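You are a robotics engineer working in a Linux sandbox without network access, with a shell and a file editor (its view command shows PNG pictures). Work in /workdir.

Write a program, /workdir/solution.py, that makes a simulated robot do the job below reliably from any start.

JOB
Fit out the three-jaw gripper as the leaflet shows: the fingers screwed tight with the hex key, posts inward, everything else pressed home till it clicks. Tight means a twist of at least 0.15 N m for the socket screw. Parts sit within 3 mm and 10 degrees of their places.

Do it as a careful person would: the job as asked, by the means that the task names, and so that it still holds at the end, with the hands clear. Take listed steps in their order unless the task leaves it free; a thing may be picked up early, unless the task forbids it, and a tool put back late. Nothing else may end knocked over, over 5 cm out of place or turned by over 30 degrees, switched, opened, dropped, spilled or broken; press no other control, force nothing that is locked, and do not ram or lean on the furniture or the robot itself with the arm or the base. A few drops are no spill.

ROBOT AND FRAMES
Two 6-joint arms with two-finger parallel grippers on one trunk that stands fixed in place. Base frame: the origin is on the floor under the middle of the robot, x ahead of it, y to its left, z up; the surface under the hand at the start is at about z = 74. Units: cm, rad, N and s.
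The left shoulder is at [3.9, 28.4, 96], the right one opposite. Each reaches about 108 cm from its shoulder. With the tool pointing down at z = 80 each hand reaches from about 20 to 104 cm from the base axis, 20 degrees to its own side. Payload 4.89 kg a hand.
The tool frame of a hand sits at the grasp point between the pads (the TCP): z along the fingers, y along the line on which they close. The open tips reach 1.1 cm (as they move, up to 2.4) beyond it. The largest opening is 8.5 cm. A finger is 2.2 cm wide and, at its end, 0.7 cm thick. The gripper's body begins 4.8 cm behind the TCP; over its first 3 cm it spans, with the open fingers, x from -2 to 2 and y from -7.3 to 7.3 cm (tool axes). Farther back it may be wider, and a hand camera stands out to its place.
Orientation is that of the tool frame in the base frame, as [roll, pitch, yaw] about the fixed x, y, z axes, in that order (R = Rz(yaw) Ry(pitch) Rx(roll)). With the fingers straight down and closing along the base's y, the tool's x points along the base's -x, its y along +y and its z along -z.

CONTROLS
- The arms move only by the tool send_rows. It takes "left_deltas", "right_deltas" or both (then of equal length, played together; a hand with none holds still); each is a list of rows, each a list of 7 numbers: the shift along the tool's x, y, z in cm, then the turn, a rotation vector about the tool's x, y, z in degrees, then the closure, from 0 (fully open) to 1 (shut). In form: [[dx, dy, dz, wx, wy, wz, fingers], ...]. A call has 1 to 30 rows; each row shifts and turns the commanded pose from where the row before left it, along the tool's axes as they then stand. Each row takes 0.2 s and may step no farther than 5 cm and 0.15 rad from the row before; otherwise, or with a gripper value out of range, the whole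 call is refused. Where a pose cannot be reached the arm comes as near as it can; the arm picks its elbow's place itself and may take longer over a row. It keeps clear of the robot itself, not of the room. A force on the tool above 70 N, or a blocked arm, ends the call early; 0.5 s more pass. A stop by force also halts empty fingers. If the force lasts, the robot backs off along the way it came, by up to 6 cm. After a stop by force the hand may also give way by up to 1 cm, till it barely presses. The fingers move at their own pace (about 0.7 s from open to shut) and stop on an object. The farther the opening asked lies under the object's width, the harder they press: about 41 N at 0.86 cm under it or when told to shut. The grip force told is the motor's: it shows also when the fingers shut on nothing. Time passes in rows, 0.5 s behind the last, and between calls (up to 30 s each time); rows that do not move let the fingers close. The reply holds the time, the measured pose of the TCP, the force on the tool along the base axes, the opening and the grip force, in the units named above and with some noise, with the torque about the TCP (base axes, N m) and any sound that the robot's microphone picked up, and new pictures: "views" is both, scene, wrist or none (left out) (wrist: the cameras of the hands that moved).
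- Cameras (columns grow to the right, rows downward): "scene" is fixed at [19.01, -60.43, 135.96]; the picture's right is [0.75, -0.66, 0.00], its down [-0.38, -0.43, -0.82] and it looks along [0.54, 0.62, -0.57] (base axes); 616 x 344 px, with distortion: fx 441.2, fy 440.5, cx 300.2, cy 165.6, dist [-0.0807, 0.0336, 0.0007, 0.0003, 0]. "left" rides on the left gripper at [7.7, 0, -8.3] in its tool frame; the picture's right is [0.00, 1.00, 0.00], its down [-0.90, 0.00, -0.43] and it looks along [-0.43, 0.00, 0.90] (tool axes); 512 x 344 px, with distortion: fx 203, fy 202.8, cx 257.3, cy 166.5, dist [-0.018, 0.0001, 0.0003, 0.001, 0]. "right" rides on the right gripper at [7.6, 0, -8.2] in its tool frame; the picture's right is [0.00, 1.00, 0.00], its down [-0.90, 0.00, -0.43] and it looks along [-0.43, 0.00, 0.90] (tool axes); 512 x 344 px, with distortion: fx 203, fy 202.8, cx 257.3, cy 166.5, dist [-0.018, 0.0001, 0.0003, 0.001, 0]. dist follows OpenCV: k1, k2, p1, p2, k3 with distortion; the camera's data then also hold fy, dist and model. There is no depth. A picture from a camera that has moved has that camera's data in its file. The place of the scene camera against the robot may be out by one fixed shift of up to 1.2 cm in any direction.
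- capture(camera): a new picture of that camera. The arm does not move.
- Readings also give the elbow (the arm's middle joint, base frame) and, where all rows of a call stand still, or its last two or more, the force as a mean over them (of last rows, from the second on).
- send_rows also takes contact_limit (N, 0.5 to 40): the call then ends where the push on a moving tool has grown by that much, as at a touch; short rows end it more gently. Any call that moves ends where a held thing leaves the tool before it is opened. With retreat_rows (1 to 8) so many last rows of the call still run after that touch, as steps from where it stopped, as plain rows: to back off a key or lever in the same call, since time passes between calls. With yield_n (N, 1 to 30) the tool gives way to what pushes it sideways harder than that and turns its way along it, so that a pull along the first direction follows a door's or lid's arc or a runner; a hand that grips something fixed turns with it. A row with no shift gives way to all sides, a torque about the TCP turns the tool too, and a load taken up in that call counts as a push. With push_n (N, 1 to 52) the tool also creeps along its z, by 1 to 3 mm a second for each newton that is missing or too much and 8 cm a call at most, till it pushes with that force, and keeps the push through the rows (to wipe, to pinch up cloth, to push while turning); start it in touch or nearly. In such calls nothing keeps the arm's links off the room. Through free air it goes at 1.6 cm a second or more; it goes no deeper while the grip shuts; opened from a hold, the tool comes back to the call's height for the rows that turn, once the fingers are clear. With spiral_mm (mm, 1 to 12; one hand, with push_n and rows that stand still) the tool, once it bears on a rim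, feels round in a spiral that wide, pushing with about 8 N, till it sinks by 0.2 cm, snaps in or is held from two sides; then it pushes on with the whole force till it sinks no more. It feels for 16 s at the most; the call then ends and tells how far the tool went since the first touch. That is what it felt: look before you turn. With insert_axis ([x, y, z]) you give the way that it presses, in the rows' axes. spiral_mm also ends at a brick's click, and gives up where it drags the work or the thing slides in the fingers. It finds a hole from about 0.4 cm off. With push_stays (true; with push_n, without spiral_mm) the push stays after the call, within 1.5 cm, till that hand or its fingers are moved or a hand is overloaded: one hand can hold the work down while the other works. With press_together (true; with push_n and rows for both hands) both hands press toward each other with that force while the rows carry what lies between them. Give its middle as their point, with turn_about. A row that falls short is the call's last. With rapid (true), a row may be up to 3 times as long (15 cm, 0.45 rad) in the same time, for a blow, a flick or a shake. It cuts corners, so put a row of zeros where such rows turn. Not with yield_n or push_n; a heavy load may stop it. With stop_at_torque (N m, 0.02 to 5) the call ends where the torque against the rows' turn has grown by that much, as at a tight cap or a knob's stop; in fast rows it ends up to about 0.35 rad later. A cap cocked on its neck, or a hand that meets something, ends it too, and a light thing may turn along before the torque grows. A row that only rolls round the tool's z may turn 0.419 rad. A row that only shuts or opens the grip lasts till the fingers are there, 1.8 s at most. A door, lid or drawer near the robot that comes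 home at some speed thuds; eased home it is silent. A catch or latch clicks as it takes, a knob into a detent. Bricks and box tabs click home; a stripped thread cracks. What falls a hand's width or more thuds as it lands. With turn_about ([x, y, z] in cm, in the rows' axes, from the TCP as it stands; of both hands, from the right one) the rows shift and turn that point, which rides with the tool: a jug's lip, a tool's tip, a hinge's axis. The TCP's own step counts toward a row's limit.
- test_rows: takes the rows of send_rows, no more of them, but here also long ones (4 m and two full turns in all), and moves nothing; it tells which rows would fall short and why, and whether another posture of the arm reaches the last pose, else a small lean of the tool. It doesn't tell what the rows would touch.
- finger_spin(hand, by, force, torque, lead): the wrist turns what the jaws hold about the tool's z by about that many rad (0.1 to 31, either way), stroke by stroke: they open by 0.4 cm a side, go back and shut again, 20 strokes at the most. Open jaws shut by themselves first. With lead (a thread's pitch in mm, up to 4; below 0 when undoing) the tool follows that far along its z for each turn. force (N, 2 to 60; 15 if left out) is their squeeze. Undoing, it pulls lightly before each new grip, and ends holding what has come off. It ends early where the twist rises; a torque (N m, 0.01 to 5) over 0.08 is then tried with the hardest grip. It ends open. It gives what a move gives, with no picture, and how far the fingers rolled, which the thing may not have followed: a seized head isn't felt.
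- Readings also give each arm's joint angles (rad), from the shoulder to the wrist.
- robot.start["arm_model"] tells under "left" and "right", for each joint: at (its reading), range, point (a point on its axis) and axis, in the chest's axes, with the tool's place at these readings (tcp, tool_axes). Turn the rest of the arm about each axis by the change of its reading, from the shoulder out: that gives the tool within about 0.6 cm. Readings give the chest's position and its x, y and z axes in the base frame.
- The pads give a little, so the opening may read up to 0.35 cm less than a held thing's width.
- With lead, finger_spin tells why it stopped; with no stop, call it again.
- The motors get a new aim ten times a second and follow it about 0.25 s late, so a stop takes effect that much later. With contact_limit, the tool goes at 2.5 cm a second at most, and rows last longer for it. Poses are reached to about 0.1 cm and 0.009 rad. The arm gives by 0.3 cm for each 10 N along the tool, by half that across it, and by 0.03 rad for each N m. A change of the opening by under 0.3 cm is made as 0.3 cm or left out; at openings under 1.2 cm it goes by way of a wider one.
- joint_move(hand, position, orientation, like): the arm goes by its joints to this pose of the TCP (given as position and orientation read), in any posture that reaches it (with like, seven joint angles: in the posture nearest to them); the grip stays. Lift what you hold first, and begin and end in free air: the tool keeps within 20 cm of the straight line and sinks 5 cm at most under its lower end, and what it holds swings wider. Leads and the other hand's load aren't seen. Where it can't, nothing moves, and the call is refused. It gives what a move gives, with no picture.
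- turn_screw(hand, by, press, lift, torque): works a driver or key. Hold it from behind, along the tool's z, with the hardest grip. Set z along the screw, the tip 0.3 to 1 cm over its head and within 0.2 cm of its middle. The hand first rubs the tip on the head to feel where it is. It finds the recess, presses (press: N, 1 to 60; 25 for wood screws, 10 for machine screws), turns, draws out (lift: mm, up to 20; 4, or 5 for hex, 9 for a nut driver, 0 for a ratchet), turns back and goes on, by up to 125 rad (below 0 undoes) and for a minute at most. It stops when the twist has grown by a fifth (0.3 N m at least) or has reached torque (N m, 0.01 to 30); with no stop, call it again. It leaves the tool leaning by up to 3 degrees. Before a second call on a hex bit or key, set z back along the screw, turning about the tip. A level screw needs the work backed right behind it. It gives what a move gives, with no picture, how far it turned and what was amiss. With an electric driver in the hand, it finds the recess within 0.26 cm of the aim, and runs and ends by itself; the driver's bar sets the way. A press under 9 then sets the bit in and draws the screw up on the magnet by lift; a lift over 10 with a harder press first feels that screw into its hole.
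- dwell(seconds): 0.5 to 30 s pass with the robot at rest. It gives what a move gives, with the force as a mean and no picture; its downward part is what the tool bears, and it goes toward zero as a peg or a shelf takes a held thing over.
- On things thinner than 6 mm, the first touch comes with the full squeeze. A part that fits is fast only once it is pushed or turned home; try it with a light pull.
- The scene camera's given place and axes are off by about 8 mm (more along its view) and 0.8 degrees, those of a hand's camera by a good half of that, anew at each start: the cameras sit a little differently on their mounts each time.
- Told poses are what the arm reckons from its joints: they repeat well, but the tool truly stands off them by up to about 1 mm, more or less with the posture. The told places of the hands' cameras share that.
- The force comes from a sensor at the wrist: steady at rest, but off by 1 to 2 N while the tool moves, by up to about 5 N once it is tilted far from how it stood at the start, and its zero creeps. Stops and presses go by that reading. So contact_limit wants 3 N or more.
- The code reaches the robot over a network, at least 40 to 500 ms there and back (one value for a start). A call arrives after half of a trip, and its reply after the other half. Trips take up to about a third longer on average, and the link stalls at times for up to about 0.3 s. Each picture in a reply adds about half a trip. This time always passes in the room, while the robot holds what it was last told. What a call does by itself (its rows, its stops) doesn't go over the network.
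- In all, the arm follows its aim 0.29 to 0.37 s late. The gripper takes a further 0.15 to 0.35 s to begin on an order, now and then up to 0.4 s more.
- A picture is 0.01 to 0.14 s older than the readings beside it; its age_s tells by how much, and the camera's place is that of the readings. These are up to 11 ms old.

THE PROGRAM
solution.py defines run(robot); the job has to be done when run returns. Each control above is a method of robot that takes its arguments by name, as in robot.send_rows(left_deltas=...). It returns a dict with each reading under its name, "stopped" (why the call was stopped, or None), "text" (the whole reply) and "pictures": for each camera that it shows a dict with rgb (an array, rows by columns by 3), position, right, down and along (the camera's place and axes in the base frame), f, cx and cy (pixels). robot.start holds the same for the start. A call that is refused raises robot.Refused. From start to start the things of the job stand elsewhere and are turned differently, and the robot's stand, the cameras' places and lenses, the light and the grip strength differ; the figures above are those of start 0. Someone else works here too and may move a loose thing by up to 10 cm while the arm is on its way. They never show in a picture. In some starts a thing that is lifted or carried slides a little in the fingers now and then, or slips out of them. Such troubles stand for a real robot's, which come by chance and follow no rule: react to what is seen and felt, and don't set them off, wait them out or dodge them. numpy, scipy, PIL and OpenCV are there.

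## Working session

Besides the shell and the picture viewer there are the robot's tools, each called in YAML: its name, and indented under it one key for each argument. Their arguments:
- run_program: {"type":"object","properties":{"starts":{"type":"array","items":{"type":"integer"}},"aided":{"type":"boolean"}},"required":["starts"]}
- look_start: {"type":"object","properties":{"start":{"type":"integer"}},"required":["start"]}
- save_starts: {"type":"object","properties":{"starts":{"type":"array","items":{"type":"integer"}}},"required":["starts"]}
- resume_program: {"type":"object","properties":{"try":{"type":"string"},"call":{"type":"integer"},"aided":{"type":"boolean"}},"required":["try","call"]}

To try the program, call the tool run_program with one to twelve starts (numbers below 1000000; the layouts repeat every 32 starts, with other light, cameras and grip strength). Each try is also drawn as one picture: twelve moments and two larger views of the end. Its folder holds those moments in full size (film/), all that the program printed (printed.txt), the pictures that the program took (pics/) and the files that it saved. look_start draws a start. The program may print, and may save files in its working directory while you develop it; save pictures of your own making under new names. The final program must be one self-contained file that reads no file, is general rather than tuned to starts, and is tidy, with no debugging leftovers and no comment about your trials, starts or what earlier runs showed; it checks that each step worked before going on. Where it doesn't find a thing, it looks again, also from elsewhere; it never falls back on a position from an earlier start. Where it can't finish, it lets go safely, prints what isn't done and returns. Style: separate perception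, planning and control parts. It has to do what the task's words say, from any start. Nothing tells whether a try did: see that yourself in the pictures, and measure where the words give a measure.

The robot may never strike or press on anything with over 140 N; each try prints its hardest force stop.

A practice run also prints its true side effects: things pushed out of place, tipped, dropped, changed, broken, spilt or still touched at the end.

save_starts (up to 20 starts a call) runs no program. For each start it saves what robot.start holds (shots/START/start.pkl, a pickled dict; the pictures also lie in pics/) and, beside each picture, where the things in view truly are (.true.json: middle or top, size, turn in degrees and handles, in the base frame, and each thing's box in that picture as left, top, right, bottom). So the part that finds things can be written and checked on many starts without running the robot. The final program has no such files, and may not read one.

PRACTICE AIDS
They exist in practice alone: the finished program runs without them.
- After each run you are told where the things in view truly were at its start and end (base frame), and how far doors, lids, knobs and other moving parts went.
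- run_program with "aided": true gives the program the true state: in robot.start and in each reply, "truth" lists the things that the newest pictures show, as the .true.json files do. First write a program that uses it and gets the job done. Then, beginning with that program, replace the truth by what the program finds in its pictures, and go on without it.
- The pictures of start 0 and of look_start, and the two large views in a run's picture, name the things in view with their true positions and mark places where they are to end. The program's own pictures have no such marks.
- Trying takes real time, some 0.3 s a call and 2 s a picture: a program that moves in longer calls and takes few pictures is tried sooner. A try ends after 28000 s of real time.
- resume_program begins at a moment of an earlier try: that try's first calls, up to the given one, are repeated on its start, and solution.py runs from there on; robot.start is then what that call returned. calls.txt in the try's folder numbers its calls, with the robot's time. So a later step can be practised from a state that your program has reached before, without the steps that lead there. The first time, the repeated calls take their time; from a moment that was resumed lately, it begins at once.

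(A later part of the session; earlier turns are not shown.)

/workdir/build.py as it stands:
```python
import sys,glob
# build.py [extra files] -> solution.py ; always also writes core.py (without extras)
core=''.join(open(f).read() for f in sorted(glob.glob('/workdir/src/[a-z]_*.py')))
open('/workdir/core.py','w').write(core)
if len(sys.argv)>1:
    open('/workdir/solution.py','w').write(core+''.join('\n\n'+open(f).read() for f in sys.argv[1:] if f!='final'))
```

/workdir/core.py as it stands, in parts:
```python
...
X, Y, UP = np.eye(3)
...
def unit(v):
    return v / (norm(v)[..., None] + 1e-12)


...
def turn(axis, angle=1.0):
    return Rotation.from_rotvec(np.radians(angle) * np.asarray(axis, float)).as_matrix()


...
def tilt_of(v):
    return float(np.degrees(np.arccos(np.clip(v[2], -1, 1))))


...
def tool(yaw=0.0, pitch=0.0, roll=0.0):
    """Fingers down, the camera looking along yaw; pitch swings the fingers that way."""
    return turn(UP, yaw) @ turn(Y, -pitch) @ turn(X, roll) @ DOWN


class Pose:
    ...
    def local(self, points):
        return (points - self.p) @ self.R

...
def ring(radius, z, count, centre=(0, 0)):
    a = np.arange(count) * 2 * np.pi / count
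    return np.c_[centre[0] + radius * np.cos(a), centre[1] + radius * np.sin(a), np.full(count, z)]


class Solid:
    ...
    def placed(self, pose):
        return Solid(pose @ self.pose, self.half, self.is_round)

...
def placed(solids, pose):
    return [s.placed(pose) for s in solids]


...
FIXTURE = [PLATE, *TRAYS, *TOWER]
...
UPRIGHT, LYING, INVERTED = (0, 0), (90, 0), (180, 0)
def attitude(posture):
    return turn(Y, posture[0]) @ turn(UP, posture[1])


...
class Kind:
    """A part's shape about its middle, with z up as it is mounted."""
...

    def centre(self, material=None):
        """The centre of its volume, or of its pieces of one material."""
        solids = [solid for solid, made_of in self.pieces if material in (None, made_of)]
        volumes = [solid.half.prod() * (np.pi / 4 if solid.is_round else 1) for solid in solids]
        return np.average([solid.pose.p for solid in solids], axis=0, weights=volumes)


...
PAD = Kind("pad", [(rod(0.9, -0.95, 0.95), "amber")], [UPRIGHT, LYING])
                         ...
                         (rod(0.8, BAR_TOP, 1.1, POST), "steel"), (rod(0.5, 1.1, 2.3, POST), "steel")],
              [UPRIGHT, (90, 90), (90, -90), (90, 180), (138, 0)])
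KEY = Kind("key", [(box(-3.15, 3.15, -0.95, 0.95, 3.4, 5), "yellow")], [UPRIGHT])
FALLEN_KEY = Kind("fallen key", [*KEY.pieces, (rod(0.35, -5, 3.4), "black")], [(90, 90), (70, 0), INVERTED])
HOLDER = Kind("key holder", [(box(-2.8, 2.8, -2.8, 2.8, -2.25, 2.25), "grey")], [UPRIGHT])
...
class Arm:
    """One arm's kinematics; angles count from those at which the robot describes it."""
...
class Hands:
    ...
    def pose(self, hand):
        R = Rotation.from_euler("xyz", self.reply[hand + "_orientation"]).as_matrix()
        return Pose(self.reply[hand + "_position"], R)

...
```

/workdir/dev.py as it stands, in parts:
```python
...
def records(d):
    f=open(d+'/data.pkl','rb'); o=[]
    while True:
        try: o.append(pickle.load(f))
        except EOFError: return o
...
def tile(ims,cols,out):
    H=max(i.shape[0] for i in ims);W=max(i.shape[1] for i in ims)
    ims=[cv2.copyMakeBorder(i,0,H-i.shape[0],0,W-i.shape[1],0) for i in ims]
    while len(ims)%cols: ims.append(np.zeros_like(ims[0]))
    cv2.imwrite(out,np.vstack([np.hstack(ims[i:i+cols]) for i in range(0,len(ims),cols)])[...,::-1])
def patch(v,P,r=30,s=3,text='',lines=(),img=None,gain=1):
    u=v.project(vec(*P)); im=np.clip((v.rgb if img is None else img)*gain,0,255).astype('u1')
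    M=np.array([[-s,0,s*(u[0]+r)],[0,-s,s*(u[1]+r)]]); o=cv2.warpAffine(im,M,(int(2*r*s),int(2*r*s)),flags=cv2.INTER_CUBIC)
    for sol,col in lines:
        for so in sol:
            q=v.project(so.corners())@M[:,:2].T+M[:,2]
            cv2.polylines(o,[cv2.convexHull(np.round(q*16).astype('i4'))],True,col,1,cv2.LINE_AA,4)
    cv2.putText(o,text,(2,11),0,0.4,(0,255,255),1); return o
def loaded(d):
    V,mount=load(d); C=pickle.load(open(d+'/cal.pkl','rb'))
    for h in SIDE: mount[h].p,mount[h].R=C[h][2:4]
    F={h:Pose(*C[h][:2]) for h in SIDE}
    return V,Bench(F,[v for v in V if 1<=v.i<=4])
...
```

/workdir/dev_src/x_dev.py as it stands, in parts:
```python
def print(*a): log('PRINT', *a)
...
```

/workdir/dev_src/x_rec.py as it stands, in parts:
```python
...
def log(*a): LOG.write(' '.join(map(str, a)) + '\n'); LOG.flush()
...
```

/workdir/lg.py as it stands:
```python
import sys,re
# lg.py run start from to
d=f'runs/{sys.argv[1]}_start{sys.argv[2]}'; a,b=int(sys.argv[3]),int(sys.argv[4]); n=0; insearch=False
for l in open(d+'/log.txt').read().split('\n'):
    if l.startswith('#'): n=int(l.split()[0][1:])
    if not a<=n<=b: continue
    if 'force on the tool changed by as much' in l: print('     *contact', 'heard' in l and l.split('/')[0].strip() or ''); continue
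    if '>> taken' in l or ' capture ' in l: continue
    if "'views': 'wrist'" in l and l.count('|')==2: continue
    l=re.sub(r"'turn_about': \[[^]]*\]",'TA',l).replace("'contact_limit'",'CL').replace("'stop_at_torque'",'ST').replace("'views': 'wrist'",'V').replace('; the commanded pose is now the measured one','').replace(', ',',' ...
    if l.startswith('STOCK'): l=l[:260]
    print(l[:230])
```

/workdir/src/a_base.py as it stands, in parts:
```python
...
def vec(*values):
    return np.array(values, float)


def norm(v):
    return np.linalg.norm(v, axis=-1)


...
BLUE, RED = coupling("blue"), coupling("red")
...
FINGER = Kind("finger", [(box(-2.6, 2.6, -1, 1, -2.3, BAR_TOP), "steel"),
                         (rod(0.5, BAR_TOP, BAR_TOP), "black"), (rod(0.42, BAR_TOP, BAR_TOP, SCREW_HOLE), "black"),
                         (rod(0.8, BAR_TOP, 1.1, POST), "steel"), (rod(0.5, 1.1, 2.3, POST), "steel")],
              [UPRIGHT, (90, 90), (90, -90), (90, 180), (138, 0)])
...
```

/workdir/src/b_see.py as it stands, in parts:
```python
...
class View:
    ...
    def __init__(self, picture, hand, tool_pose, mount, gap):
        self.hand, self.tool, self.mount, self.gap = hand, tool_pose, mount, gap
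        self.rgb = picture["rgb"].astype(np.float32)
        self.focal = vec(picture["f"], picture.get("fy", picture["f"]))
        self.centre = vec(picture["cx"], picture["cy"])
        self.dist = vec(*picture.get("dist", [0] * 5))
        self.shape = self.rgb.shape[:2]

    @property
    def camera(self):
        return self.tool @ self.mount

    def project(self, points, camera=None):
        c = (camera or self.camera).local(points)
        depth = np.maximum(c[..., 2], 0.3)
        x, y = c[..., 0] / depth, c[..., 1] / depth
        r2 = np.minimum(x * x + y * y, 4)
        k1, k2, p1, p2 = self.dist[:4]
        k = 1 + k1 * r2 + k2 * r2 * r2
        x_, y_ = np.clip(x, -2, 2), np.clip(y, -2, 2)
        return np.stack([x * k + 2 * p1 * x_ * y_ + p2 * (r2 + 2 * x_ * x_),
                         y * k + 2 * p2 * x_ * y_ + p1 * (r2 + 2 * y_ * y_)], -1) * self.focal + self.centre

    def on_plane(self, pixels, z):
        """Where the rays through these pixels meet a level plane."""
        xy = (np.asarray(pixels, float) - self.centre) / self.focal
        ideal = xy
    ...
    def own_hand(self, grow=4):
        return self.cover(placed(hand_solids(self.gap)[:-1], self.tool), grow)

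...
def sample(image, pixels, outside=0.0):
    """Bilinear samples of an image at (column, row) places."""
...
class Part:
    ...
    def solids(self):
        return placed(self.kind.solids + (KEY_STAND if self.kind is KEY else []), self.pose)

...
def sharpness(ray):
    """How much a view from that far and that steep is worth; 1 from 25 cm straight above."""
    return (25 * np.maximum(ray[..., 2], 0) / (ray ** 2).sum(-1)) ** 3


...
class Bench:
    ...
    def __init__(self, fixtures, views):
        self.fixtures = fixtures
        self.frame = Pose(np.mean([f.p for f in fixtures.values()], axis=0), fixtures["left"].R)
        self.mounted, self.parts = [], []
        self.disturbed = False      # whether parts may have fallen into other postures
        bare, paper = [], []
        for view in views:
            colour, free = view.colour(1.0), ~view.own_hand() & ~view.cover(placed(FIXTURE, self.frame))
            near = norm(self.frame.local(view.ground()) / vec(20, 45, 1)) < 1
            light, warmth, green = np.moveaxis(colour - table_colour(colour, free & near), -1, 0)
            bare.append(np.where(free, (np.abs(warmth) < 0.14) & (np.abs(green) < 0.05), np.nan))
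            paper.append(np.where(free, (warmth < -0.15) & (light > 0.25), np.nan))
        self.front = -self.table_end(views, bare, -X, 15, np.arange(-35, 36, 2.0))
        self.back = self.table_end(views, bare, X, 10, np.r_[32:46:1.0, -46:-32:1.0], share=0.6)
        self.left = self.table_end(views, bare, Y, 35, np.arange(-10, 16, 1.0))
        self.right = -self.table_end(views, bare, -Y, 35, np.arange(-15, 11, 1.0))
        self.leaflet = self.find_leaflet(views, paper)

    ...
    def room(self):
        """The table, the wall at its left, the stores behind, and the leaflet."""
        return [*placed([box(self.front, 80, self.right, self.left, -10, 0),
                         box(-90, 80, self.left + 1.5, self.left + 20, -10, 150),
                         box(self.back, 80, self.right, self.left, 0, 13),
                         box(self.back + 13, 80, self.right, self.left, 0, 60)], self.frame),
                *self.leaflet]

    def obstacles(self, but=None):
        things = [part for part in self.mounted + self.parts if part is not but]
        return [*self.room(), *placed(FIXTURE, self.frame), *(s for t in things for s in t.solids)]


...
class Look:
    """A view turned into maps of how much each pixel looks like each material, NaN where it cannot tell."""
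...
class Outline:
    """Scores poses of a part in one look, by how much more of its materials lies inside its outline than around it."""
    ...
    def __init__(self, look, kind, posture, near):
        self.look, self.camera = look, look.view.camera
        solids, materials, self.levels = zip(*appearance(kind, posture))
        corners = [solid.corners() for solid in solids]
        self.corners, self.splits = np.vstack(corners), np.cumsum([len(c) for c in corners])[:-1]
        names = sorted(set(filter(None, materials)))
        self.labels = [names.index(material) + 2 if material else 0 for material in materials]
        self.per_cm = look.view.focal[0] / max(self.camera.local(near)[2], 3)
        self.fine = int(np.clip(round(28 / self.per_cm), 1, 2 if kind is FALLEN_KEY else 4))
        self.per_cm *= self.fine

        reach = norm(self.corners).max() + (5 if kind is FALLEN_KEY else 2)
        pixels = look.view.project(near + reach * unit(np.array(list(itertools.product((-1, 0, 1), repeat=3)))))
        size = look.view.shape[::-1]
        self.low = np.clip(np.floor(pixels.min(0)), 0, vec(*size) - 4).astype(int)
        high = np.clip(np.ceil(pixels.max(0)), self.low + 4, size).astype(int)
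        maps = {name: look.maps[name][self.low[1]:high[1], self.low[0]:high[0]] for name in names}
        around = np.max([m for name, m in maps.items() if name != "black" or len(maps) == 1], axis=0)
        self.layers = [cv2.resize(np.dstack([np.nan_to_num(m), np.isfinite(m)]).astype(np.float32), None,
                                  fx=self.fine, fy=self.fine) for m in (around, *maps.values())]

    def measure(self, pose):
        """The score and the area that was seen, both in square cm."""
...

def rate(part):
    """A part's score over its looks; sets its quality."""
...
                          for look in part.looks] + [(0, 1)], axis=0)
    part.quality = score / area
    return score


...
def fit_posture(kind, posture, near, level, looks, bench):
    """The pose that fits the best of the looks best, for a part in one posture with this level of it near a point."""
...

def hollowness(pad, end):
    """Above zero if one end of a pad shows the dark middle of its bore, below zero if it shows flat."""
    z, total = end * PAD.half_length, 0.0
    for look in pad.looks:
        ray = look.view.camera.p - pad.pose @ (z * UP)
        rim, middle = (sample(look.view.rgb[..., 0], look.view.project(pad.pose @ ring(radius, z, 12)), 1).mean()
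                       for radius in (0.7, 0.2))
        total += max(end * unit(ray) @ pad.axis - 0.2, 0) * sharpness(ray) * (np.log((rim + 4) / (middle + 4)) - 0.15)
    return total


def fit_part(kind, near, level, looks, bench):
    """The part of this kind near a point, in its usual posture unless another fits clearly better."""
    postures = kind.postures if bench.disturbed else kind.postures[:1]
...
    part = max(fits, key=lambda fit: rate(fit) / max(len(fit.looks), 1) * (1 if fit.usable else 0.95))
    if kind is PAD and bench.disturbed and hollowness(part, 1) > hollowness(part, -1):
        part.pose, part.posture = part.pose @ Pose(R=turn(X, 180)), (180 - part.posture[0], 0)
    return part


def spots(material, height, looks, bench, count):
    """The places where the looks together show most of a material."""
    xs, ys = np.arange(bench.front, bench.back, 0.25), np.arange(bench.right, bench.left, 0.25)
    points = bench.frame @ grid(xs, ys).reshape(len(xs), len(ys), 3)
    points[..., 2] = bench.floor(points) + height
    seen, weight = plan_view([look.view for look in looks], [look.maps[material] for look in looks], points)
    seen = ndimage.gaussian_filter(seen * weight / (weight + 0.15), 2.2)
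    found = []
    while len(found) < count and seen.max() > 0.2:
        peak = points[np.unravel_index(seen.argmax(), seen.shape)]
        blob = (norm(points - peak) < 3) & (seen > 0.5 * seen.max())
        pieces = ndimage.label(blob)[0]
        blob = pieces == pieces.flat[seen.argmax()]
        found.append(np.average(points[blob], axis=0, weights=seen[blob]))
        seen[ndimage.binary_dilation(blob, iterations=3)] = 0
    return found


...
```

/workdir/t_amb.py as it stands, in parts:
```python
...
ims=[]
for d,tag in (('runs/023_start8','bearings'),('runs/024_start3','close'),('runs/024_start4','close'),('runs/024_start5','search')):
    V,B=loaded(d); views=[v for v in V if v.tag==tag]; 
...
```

```bash
cd /workdir && python3 lg.py 023 16 512 546 | cut -c1-230; grep -h "TIP" runs/023_start{7,8,16,4,12}/log.txt | tr '\n' ' '
```

```text
#512 t1320.8 {CL: 4} | r[12] [49.42,7.34,93.86] lean[-0.2,0.1] yaw200.0 F[-0.3,0.8,0.8] Tz0.04 g2.0/31.5 
     *contact 
#513 t1326.8 {TA,push_n: 4,ST: 0.1} | r[26] [49.48,7.18,93.35] lean[-0.2,0.3] yaw-104.9 F[-0.4,-0.6,2.5] Tz0.03 g2.0/32.1 
#514 t1327.7 | r[1] [49.56,7.25,94.45] lean[-0.2,0.3] yaw-104.9 F[0.2,1.0,-1.2] Tz0.02 g2.0/31.4 
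#515 t1331.5 | r[15] [49.38,7.26,94.3] lean[0.1,-0.2] yaw199.9 F[0.8,0.7,-0.5] Tz0.04 g2.0/31.9 
#516 t1333.3 {CL: 4} | r[11] [49.35,7.21,93.64] lean[-0.2,-0.1] yaw199.8 F[0.4,-0.4,-0.8] Tz0.02 g2.0/32.1 
     *contact 
#517 t1337.8 {TA,push_n: 4,ST: 0.1} | r[26] [49.54,7.31,93.44] lean[-0.2,0.0] yaw-11.2 F[0.0,1.0,-0.9] Tz0.03 g2.0/31.9 
      >> stopped in row 20 (right hand): the torque grew by the amount asked
#518 t1339.0 {TA} | r[2] [49.54,7.31,93.43] lean[-0.2,0.0] yaw-13.4 F[0.5,0.9,-0.5] Tz0.01 g2.0/31.8 
#519 t1340.1 {TA} | r[2] [49.54,7.31,93.47] lean[-0.3,0.1] yaw-16.3 F[0.1,0.9,-0.4] Tz0.0 g2.0/32.1 
#520 t1341.3 {TA} | r[2] [49.54,7.3,93.45] lean[-0.3,0.1] yaw-19.4 F[0.4,0.7,-0.5] Tz0.02 g2.0/32.1 
#521 t1342.6 {TA} | r[2] [49.53,7.29,93.45] lean[-0.2,0.1] yaw-22.1 F[-0.9,0.4,-0.2] Tz0.32 g2.0/31.4 
#522 t1344.0 {TA} | r[3] [49.59,7.28,93.53] lean[-0.2,0.4] yaw-16.4 F[0.5,0.9,-0.8] Tz0.02 g2.0/31.4 
#523 t1345.1 | r[2] [49.59,7.28,96.51] lean[-0.2,0.4] yaw-16.4 F[0.4,1.3,-1.7] Tz0.0 g2.0/31.4 
PRINT Trouble: the screw binds before it is home
===== recover
#524 t1346.3 | r[2] [49.6,7.3,99.46] lean[-0.2,0.4] yaw-16.4 F[0.4,1.2,-1.1] Tz-0.01 g2.0/31.6 
===== key back
#525 t1349.4 {V} | r[12] [60.0,-13.06,86.71] lean[-0.1,-0.0] yaw15.2 F[0.1,0.8,-0.4] Tz0.01 g2.0/31.5 PIC89 
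#526 t1353.4 {CL: 4} | r[30] [60.0,-13.01,84.35] lean[-0.1,-0.0] yaw15.2 F[0.5,0.9,1.1] Tz0.03 g2.0/32.1 
     *contact 
#527 t1354.6 | r[2] [59.99,-13.01,87.32] lean[-0.1,-0.0] yaw15.2 F[0.5,1.1,-1.2] Tz0.03 g2.0/32.1 
TIP [ 0.14 -0.05 10.4 ]
#528 t1357.3 {V} | r[10] [57.14,-27.64,96.26] lean[-0.1,-0.2] yaw25.8 F[0.2,1.2,-0.4] Tz0.01 g2.0/31.3 PIC90 
#529 t1360.1 | r[6] [50.98,-30.56,89.91] lean[-0.1,-0.2] yaw25.8 F[0.4,1.2,-0.5] Tz0.02 g2.0/31.8 
#530 t1363.6 {CL: 4} | r[21] [50.99,-30.7,86.66] lean[-0.3,-0.2] yaw25.8 F[0.7,-0.5,-1.7] Tz0.01 g2.0/32.1 
     *contact 
#531 t1365.2 {push_n: 6} | r[4] [51.01,-30.65,85.93] lean[-0.8,-0.1] yaw25.8 F[-0.3,-2.2,1.0] Tz0.02 g2.0/31.7 
PRINT Trouble: the key did not go into its holder
===== recover
#532 t1366.3 | r[2] [51.02,-30.53,88.91] lean[-0.2,-0.1] yaw25.8 F[0.5,1.2,-1.3] Tz0.0 g2.0/32.2 
===== key back
#533 t1369.7 {V} | r[13] [60.0,-12.98,86.74] lean[0.1,-0.1] yaw15.7 F[0.1,1.3,-0.6] Tz0.02 g2.0/32.2 PIC91 
#534 t1373.7 {CL: 4} | r[30] [60.02,-12.98,84.33] lean[0.1,-0.1] yaw15.7 F[0.2,1.1,0.8] Tz0.02 g2.0/32.1 
     *contact 
#535 t1374.9 | r[2] [60.01,-13.0,87.35] lean[0.1,-0.1] yaw15.7 F[0.4,1.2,-1.2] Tz0.01 g2.0/31.6 
TIP [ 0.16 -0.04 10.38]
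#536 t1377.6 {V} | r[10] [57.19,-27.63,96.15] lean[-0.1,-0.0] yaw26.1 F[0.5,0.8,-0.6] Tz0.02 g2.0/31.7 PIC92 
#537 t1380.5 | r[6] [51.14,-30.62,89.85] lean[-0.0,-0.1] yaw26.1 F[0.0,0.9,-0.7] Tz0.01 g2.0/31.3 
#538 t1382.5 {CL: 4} | r[21] [51.1,-30.67,88.65] lean[-0.1,-0.0] yaw26.1 F[0.0,0.6,-0.8] Tz0.02 g2.0/32.3 
     *contact 
#539 t1384.1 {push_n: 6} | r[4] [51.11,-30.61,88.12] lean[-0.6,0.0] yaw26.1 F[-0.3,-1.7,0.4] Tz0.01 g2.0/31.8 
PRINT Trouble: the key did not go into its holder
===== recover
#540 t1385.2 | r[2] [51.08,-30.62,91.12] lean[-0.0,-0.0] yaw26.1 F[0.3,1.0,-1.5] Tz0.01 g2.0/31.4 
===== key back
#541 t1388.4 {V} | r[12] [60.08,-13.03,86.82] lean[0.3,-0.0] yaw15.5 F[0.5,0.9,-0.8] Tz0.04 g2.0/32.3 PIC93 
#542 t1392.3 {CL: 4} | r[30] [60.04,-13.03,84.36] lean[0.3,-0.0] yaw15.5 F[0.6,1.1,0.4] Tz0.04 g2.0/31.6 
     *contact 
#543 t1393.4 | r[2] [60.04,-13.04,87.3] lean[0.3,-0.0] yaw15.5 F[0.6,0.9,-1.8] Tz0.01 g2.0/31.8 
TIP [ 0.12 -0.04 10.41]
#544 t1395.7 {V} | r[10] [57.22,-27.65,96.17] lean[0.0,0.0] yaw26.0 F[0.2,0.8,-0.2] Tz0.04 g0.0/25.9 PIC94 
      >> heard: thud,thud / stopped in row 9 (right hand): the held thing left the tool
PRINT Trouble: a move was stopped (stopped in row 9 (right hand): the held thing left the tool)
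===== recover
#545 t1396.9 | r[2] [57.19,-27.65,99.15] lean[-0.0,-0.1] yaw26.0 F[0.4,0.9,-1.0] Tz0.0 g0.0/26.0 
TIP [-0.1   0.    9.79] TIP [-4.000e-02 -1.000e-02  1.026e+01] TIP [ 0.3   0.   11.35] TIP [0.18 0.03 9.77] TIP [0.2  0.02 9.77] TIP [ 0.32 -0.08 10.8 ] TIP [-0.02  0.05  9.79] TIP [-0.02  0.02  9.78] TIP [-0.04 -0.06 10.96] TIP [-4.000e-02  1.000e-02  1.008e+01] TIP [-4.000e-02  1.000e-02  1.009e+01] TIP [-0.04  0.06  9.75] TIP [-0.1   0.02 10.64] TIP [-1.200e-01  1.000e-02  1.013e+01] TIP [-1.400e-01  1.000e-02  1.014e+01] TIP [ 1.800e-01 -1.000e-02  1.049e+01] TIP [2.200e-01 1.000e-02 1.075e+01] TIP [-0.1   0.04  9.78] TIP [ 0.18 -0.02 10.85] TIP [ 0.1  -0.1   9.78] TIP [ 0.1  -0.05  9.76] TIP [ 0.14 -0.05 10.4 ] TIP [ 0.16 -0.04 10.38] TIP [ 0.12 -0.04 10.41] TIP [-0.14  0.02  9.81] TIP [-0.14 -0.01  9.81] TIP [-0.14 -0.01  9.81] TIP [-0.16 -0.    9.81] TIP [-0.02  0.07  9.79] TIP [-0.02 -0.    9.82] TIP [-0.02 -0.    9.81] TIP [-0.02  0.    9.8 ] 
```

```bash
cd /workdir && export OMP_NUM_THREADS=1 OPENBLAS_NUM_THREADS=1 && cat t_plan.py; python3 - <<'EOF'
from dev import *
st=records('runs/023_start0')[0][2]
chest = Pose(st["chest position"], np.array(st["chest axes"]).T)
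A=Arm(st['arm_model']['left'],chest); print(A.tool.local(A.points).round(1)); print(A.limits.round())
EOF
cat summ.py lint.py
```

```text
from t_det import *
ALL=pickle.load(open('allp.pkl','rb')); HUB=pickle.load(open('hubs.pkl','rb'))
LEAF=pickle.load(open('leaf.pkl','rb'))
DET=pickle.load(open('det.pkl','rb'))
def scene(n):
    B=Bench.__new__(Bench); h=HUB[n]; h=vec(47.5+5*round((h[0]-47.5)/5),2+5*round((h[1]-2)/5),74)
    B.frame=Pose(h); B.fixtures={k:B.frame for k in SIDE}; B.front,B.back,B.left,B.right=-26.5,25,59.5,-60.5; B.mounted=[]; B.parts=[]
    slab = box(0, 33, -21.5, 21.5, -0.8, 0.3).placed(Pose(R=turn(Y, -55)))
    B.leaflet=placed([slab, box(-0.2, 20, -22, 22, 0, 0.6)], B.frame@Pose([15,0,0]))
    if n in LEAF: B.leaflet=[Solid(Pose(p,R),h) for p,R,h in LEAF[n]]
    for name,L in ALL.items():
        k=kind_of({'name':name})
        for t in L if k else []:
            if t[0]!=n: continue
            if k.lies:
                p=resting(k,B,t[1],t[2],t[4]+180)
                if abs(p.p[2]-t[3])>0.15 or abs(t[5]-90)>15: p=Pose(t[1:4],turn(UP,t[4]+180)@turn(Y,t[5]))
            else: p=Pose(t[1:4],turn(UP,t[4]))
            B.parts.append(Part(k,p,0.5))
    if n in DET: B.parts=[Part(NAME[k.split()[0]],Pose(p,R),q) for k,p,R,q in DET[n][1]]; B.frame=Pose(*DET[n][0]); B.fixtures={k:B.frame for k in SIDE}
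    return B,Planner(B,pickle.load(open(f'shots/{n}/start.pkl','rb')))
if __name__=='__main__':
  for n in map(int,sys.argv[1:]):
    B,P=scene(n); t0=time.time(); out=[]
    for p in list(B.parts):
        if clearance(TOWER,B.frame.local(p.pose.p))<5:
            B.mounted=[Part(k,B.frame@pl) for k in list(PLACES)[:list(PLACES).index(p.kind)+1] for pl in PLACES[k]]; keep=B.parts; B.parts=[]
            ok=any(P.find_grip(h,p,True) for h in SIDE); B.mounted=[]; B.parts=keep
            if ok: continue
            g=P.any_grip(p); d=f'{p.kind.name[:3]}@{B.frame.local(p.pose.p).round(1)[:2]}'
            B.parts.remove(p)
            if g is None: out.append('EARLY '+d+f' yaw{heading(p.axis):.0f} NO GRIP'); continue
            q=P.lay_down_pose(g.hand,p.kind,g.held,g.opening); B.parts.append(Part(p.kind,q@g.held))
            out.append('early '+d+f' lean{np.degrees(np.arccos(-g.pose.R[2,2])):.0f} w{g.width:.1f}+{g.opening-g.width:.1f}')
    for kind,places in PLACES.items():
        for place in places:
            c=[p for p in B.parts if p.kind is kind]
            if not c: out.append(kind.name+' missing'); B.mounted.append(Part(kind,B.frame@place)); continue
            p=c[0]; t1=time.time()
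            g=next(filter(None,(P.ready_grip(h,p,place) for h in P.hands_for(p))),None)
            d=f'{kind.name[:3]}@{B.frame.local(p.pose.p).round().astype(int)[:2]}'
            if g is None:
                g=P.any_grip(p)
                if g is None: out.append(d+' NO GRIP')
                else:
                    B.parts.remove(p); q=P.lay_down_pose(g.hand,kind,g.held,g.opening); B.parts.append(p)
                    out.append(d+f' reloc {g.hand[0]} lean{np.degrees(np.arccos(-g.pose.R[2,2])):.0f} w{g.width:.1f}+{g.opening-g.width:.1f}')
            elif g.hand!=P.hands_for(p)[0]:
                out.append(d+f' {g.hand[0]}{"!" if g.hand!=P.hands_for(p)[0] else ""} lean{np.degrees(np.arccos(-g.pose.R[2,2])):.0f} +{g.opening-g.width:.1f}')
            if g and kind.lies and g.ready:
                a,b=P.meeting(g.hand,kind,g.held)
                if P.arms[g.hand].spine(a) is None or P.arms[OTHER[g.hand]].spine(b) is None: out.append('NO MEETING')
            B.parts.remove(p); B.mounted.append(Part(kind,B.frame@place))
    print(n,B.frame.p[:2],'%.0fs'%(time.time()-t0),' | '.join(out))
[[ 45.8  20.6  10.1]
 [ 47.9   7.   10.1]
 [ 45.9  19.9 -32.4]
 [  8.   14.1 -24.2]
 [  9.9   1.5 -24.2]
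 [  0.    0.  -14.2]]
[[-179.  161.]
 [ -95.  112.]
 [-100.   62.]
 [-168.  171.]
 [-260.   80.]
 [-184.  166.]]
import sys,re,glob
# summ.py run-prefix : troubles per start
for d in sorted(glob.glob(f'runs/{sys.argv[1]}_*'),key=lambda d:int(d.split('start')[1])):
    L=open(d+'/log.txt').read().split('\n'); out=[]; step=''; n=''; pins=0
    for l in L:
        if l.startswith('#'): n=l.split()[0]
        elif l.startswith('====='):
            if 'recover' not in l: step=l[6:]
        elif l.startswith('PRINT') or 'Traceback' in l or 'Error' in l: out.append(f'{n} [{step}] {l[6:120]}')
        elif l.startswith('STOCK False'): out.append(f'{n} stock short')
        elif '>>' in l and re.search(r'thud|crack|leaves|left the|slid|70 N|above|blocked|knock',l): out.append(f'{n} [{step}] {l.strip()[:150]}')
    print('==',d,[l for l in L if l.startswith('real')])
    for o in out: print('   ',o)
import ast,builtins,sys,symtable
src=open('solution.py').read(); top=symtable.symtable(src,'s','exec')
G={s.get_name() for s in top.get_symbols() if s.is_assigned() or s.is_imported() or s.is_namespace()}|set(dir(builtins))
used=set()
def walk(t):
    for s in t.get_symbols():
        if s.is_global() and s.is_referenced():
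            used.add(s.get_name())
            if s.get_name() not in G: print('undefined',s.get_name(),'in',t.get_name())
    for c in t.get_children(): walk(c)
walk(top)
if len(sys.argv)>1:
    print('unused globals',[n for n in G-set(dir(builtins))-used])
    T=ast.parse(src); attrs={n.attr for n in ast.walk(T) if isinstance(n,ast.Attribute)}
    print('unused methods',[f.name for c in ast.walk(T) if isinstance(c,ast.ClassDef) for f in c.body if isinstance(f,ast.FunctionDef) and f.name not in attrs and not f.name.startswith('__')])
    print('long',[i+1 for i,l in enumerate(src.split('\n')) if len(l)>120])
```

```bash
cd /workdir && export OMP_NUM_THREADS=1 OPENBLAS_NUM_THREADS=1 && sed -i 's/FALLEN_KEY/LOOSE_KEY/g' src/*.py t_det.py && python3 - <<'EOF'
def sub(s,a,b,n=1):
    assert s.count(a)>=1,a
    assert n!=1 or s.count(a)==1,('many',a)
    return s.replace(a,b)
p='src/a_base.py'; s=open(p).read()
s=sub(s,'''              [UPRIGHT, (90, 90), (90, -90), (90, 180), (138, 0)])''','''              [UPRIGHT, (90, 90), (90, -90)])''')
s=sub(s,'Kind("fallen key"','Kind("loose key"')
s=sub(s,'''    def centre(self, material=None):
        """The centre of its volume, or of its pieces of one material."""''','''    def tipped(self, up):
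        """How far it is from the posture in which it is of use, given the vertical in its own frame."""
        if self.lies and self.is_round:
            return np.abs(tilt_of(up) - 90)
        return tilt_of(np.abs(up) @ attitude(self.postures[0]).T if self.lies else up)

    def centre(self, material=None):
        """The centre of its volume, or of its pieces of one material."""''')
s=sub(s,'''    return float(np.degrees(np.arccos(np.clip(v[2], -1, 1))))''','''    return np.degrees(np.arccos(np.clip(v[..., 2], -1, 1)))''')
open(p,'w').write(s)

p='src/b_see.py'; s=open(p).read()
s=sub(s,'''    @property
    def axis(self):
        return self.pose.R[:, 2]
''','''    @property
    def axis(self):
        return self.pose.R[:, 2]

    def reverse(self):
        """Takes the part to be the other way round."""
        if self.kind is KEY:
            self.pose = self.pose @ Pose(R=turn(UP, 180))
        else:
            self.pose, self.posture = self.pose @ Pose(R=turn(X, 180)), (180 - self.posture[0], 0)
''')
s=sub(s,'''        self.mounted, self.parts = [], []
''','''        self.mounted, self.parts = [], []
        self.key = None             # the key as it last stood in its holder
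''')
s=sub(s,'''        return [*self.room(), *placed(FIXTURE, self.frame), *(s for t in things for s in t.solids)]''',
'''        return [*self.room(), *placed(FIXTURE, self.frame), self.key.solids[-1], *(s for t in things for s in t.solids)]''')
a=s.index('def hollowness'); b=s.index('def spots')
s=s[:a]+'''def fit_part(kind, near, level, looks, bench):
    """The part of this kind near a point, in its usual posture unless another fits clearly better."""
    postures = kind.postures if bench.disturbed else kind.postures[:1]
    fits = [fit_posture(kind, posture, near, level, looks, bench) for posture in postures]
    looks = [look for look in looks if any(look in fit.looks for fit in fits)]
    return max(fits, key=lambda fit: rate(fit, looks) * (1 if fit.usable else 0.95))


def find_bore(pad):
    """Puts a pad the right way round, by the dark middle that its open end shows."""
    reversed_ = 0.0
    for look, end in itertools.product(pad.looks, (1, -1)):
        z = end * PAD.half_length
        ray = look.view.camera.p - pad.pose @ (z * UP)
        red = np.where(look.clear, look.view.rgb[..., 0] + 4, np.nan)
        rim, middle = (sample(red, look.view.project(pad.pose @ ring(r, z, 12)), np.nan).mean() for r in (0.7, 0.2))
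        facing = max(end * unit(ray) @ pad.axis - 0.2, 0) * sharpness(ray)
        reversed_ += end * facing * np.nan_to_num(np.log(rim / middle) - 0.15)
    if reversed_ > 0:
        pad.reverse()


'''+s[b:]
s=sub(s,'''def rate(part):
    """A part's score over its looks; sets its quality."""
    score, area = np.sum([Outline(look, part.kind, part.posture, part.pose.p).measure(part.pose)
                          for look in part.looks] + [(0, 1)], axis=0)''','''def rate(part, looks):
    """A part's score over these looks; sets its quality."""
    score, area = np.sum([Outline(look, part.kind, part.posture, part.pose.p).measure(part.pose)
                          for look in looks] + [(0, 1)], axis=0)''')
s=sub(s,'''            rate(part)
            if part.plain and sum(p.kind is part.kind for p in parts) < wanted[part.kind]:
                parts.append(part)
''','''            rate(part, part.looks)
            if part.plain and sum(p.kind is part.kind for p in parts) < wanted[part.kind]:
                parts.append(part)
                if part.kind is PAD and bench.disturbed:
                    find_bore(part)
''')
open(p,'w').write(s)
EOF
python3 build.py; python3 - <<'EOF'
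from core import *
for post in [(90,90),(90,-90),(70,0),(180,0)]: print(post, LOOSE_KEY.tipped(attitude(post)[2]), attitude(post)[2].round(2))
print(attitude((90,90)).round(2))
EOF
python3 t_det.py firstall '023_start[049]' '024_start[145]' ; python3 t_det.py later '024_*'
```

```text
(90, 90) 0.0 [-0.  1.  0.]
(90, -90) 0.0 [-0. -1.  0.]
(70, 0) 90.00000000000001 [-0.94  0.    0.34]
(180, 0) 89.99999999999999 [-0.  0. -1.]
[[ 0. -0.  1.]
 [ 1.  0.  0.]
 [-0.  1.  0.]]
023_start0 #1 10s 16/16 key57 blu33 red46 pad62 pad62 pus60 pad57 fin48 fin47 fin47 pin38 pin38 pin32 scr40 scr34 scr32
023_start4 #1 11s 16/16 key49 blu32 red39 pus61 pad56 pad55 pad54 fin44 fin43 fin30 pin38 pin38 pin35 scr38 scr36 scr35
      pin (90, 0) [7.2 6.3 1.5] q0.38 [ 0.15 -0.01  0.17] tilt 117 true 90
023_start9 #1 11s 16/16 key56 blu32 red43 pad63 pad60 pus57 pad56 fin51 fin49 fin48 pin41 pin34 pin32 scr40 scr33 scr39
024_start1 #1 11s 16/16 key53 blu40 red43 pad63 pad61 pad57 pus55 fin57 fin55 fin49 pin47 pin40 pin37 scr40 scr35 scr31
024_start4 #1 11s 16/16 key50 blu33 red39 pus62 pad56 pad55 pad55 fin44 fin43 fin28 pin38 pin38 pin34 scr39 scr37 scr35
024_start5 #1 11s 16/16 key56 blu35 red40 pad61 pad61 pad60 pus59 fin52 fin50 fin48 pin39 pin33 pin31 scr39 scr37 scr37
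024_start1 #117 13s 15/16 loo32 blu37 red34 pus59 pad58 pad56* pad40* fin52 fin48* pin42 pin39 pin39 scr36 scr35 scr31
      loose key (90, 90) [-10.4 -20.    0.9] q0.32 [ 0.83 -4.14 -4.05] tilt 90 true 180
      pad (90, 0) [-16.4  20.6   0.9] q0.40 [-0.01 -0.12 -0.3 ] tilt 90 true 135
      MISSED tee-handle hex key [-11.2 -15.9   5. ] tilt 180
024_start12 #118 11s 15/16 loo48 red47 pus57 pad56 pad48* pad39* fin61* fin54* fin45* pin48 pin44 pin43 scr39 scr35 scr22
      finger (90, -90) [  3.3 -10.9   1.2] q0.61 [ 0.01 -0.11  0.31] tilt 95 true 96
024_start13 #116 12s 16/16 loo36 blu34 red43 pad61 pad58* pus57 pad58* fin52* fin50* fin40* pin39 pin35 pin35 scr43 scr40 scr38
024_start18 #116 11s 15/16 loo51 red47 pad60* pus59 pad35* pad31* fin58* fin54 fin53* pin38 pin36 pin31 scr39 scr38 scr34*
      loose key (90, 90) [ -2.2 -48.3   0.9] q0.51 [9. 9. 9.] tilt 90 true -1
      pad (90, 0) [ 22.9 -34.6   0.9] q0.31 [-0.34 -0.29 -0.  ] tilt 90 true 90
024_start19 #122 13s 14/16 blu34 red44 pus57 pad56* pad55* pad54* fin54* fin46* pin37 pin36 pin36 scr41 scr37 scr36
      MISSED gripper finger [-16.8  -3.2   2.5] tilt 96
024_start3 #108 12s 15/16 loo35* blu36 red41 pad59* pad59 pus57* fin56* fin52* fin50 pin43 pin42 pin12* scr41 scr40 scr40
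      loose key (70, 0) [ -9.6 -23.2   2. ] q0.35 [-0.36  0.23 -0.03] tilt 72 true 70
      pin (0, 0) [ -2.4 -38.1   1.3] q0.12 [-11.89 -63.6    0.85] tilt 0 true 90
024_start4 #112 13s 14/16 loo37 pad56* pad55* pus54 pad52 fin49* fin43* fin25 pin40 pin34 pin29 scr37 scr35 scr35
      MISSED red air coupling [-8.1 15.8  1.8] tilt 180
024_start5 #115 13s 15/16 loo36 blu36 red44 pad60 pus59 pad54* pad54* fin48* fin29* pin34 pin32 pin27 scr40 scr36 scr13
      loose key (90, 90) [-10.5  -6.4   2. ] q0.36 [-0.34  0.1  -0.24] tilt 91 true 97
      screw (90, 0) [-14.6 -37.    0.6] q0.13 [  2.44 -22.27   0.07] tilt 83 true 81
      MISSED gripper finger [  1.5 -18.5   2.5] tilt 96
```

```bash
cd /workdir && export OMP_NUM_THREADS=1 OPENBLAS_NUM_THREADS=1 && sed -i 's/\[UPRIGHT, (90, 90), (90, -90)\])/[UPRIGHT, (90, 90), (90, -90), (90, 180)])/' src/a_base.py && python3 build.py && cat > t_show.py <<'EOF'
from dev import *
ims=[]
for d,c,kind,mat in (('runs/024_start1',(-11.2,-15.9,2),LOOSE_KEY,'black'),('runs/024_start4',(-8.1,15.8,1.8),RED,'red'),('runs/024_start5',(1.5,-18.5,2.5),FINGER,'steel')):
    V,B=loaded(d); B.disturbed=True; c=B.frame@vec(*c)
    views=[v for v in V if v.tag in('search','close')]
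    ok=[v for v in views if (np.abs(v.project(c)-[256,150])<[230,140]).all() and not v.own_hand()[tuple(v.project(c)[::-1].astype(int))]]
    ok=sorted(ok,key=lambda v:-sharpness(v.camera.p-c))[:4]; L=[Look(v,B) for v in ok]
    for post in kind.postures:
        f=fit_posture(kind,post,c,4.2 if kind is LOOSE_KEY else 0,L,B); print(kind.name,post,round(rate(f,L),1),round(f.quality,2),B.frame.local(f.pose.p).round(1))
    for v,l in zip(ok,L):
        r=int((8 if kind is LOOSE_KEY else 4)*v.focal[0]/norm(v.camera.p-c)); s=90/r
        ims.append(patch(v,c,r,s,v.tag)); m=l.maps[mat]
        ims.append(patch(v,c,r,s,img=np.dstack([np.nan_to_num(m),np.nan_to_num(m),np.isnan(m)*.5])*255))
    while len(ims)%8: ims.append(ims[-1]*0)
tile(ims,8,'v/a.png')
EOF
python3 t_show.py
```

```text
loose key (90, 90) 22.9 0.29 [-10.4 -20.    0.9]
loose key (70, 0) 4.2 0.07 [-12. -12.   2.]
loose key (180, 0) 17.1 0.36 [-11.2 -15.9   5. ]
red coupling (90, 0) -1.7 -0.07 [-8.  15.4  0.8]
red coupling (180, 0) 4.3 0.36 [-8.1 15.8  1.8]
red coupling (0, 0) -4.6 -0.31 [-8.2 15.8  1.8]
finger (0, 0) 3.3 0.09 [  1.7 -18.4   2.3]
finger (90, 90) 8.2 0.18 [  2.7 -17.3   0.9]
finger (90, -90) 2.2 0.05 [  2.9 -18.1   0.9]
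finger (90, 180) 14.6 0.48 [  1.3 -18.4   2.5]
```

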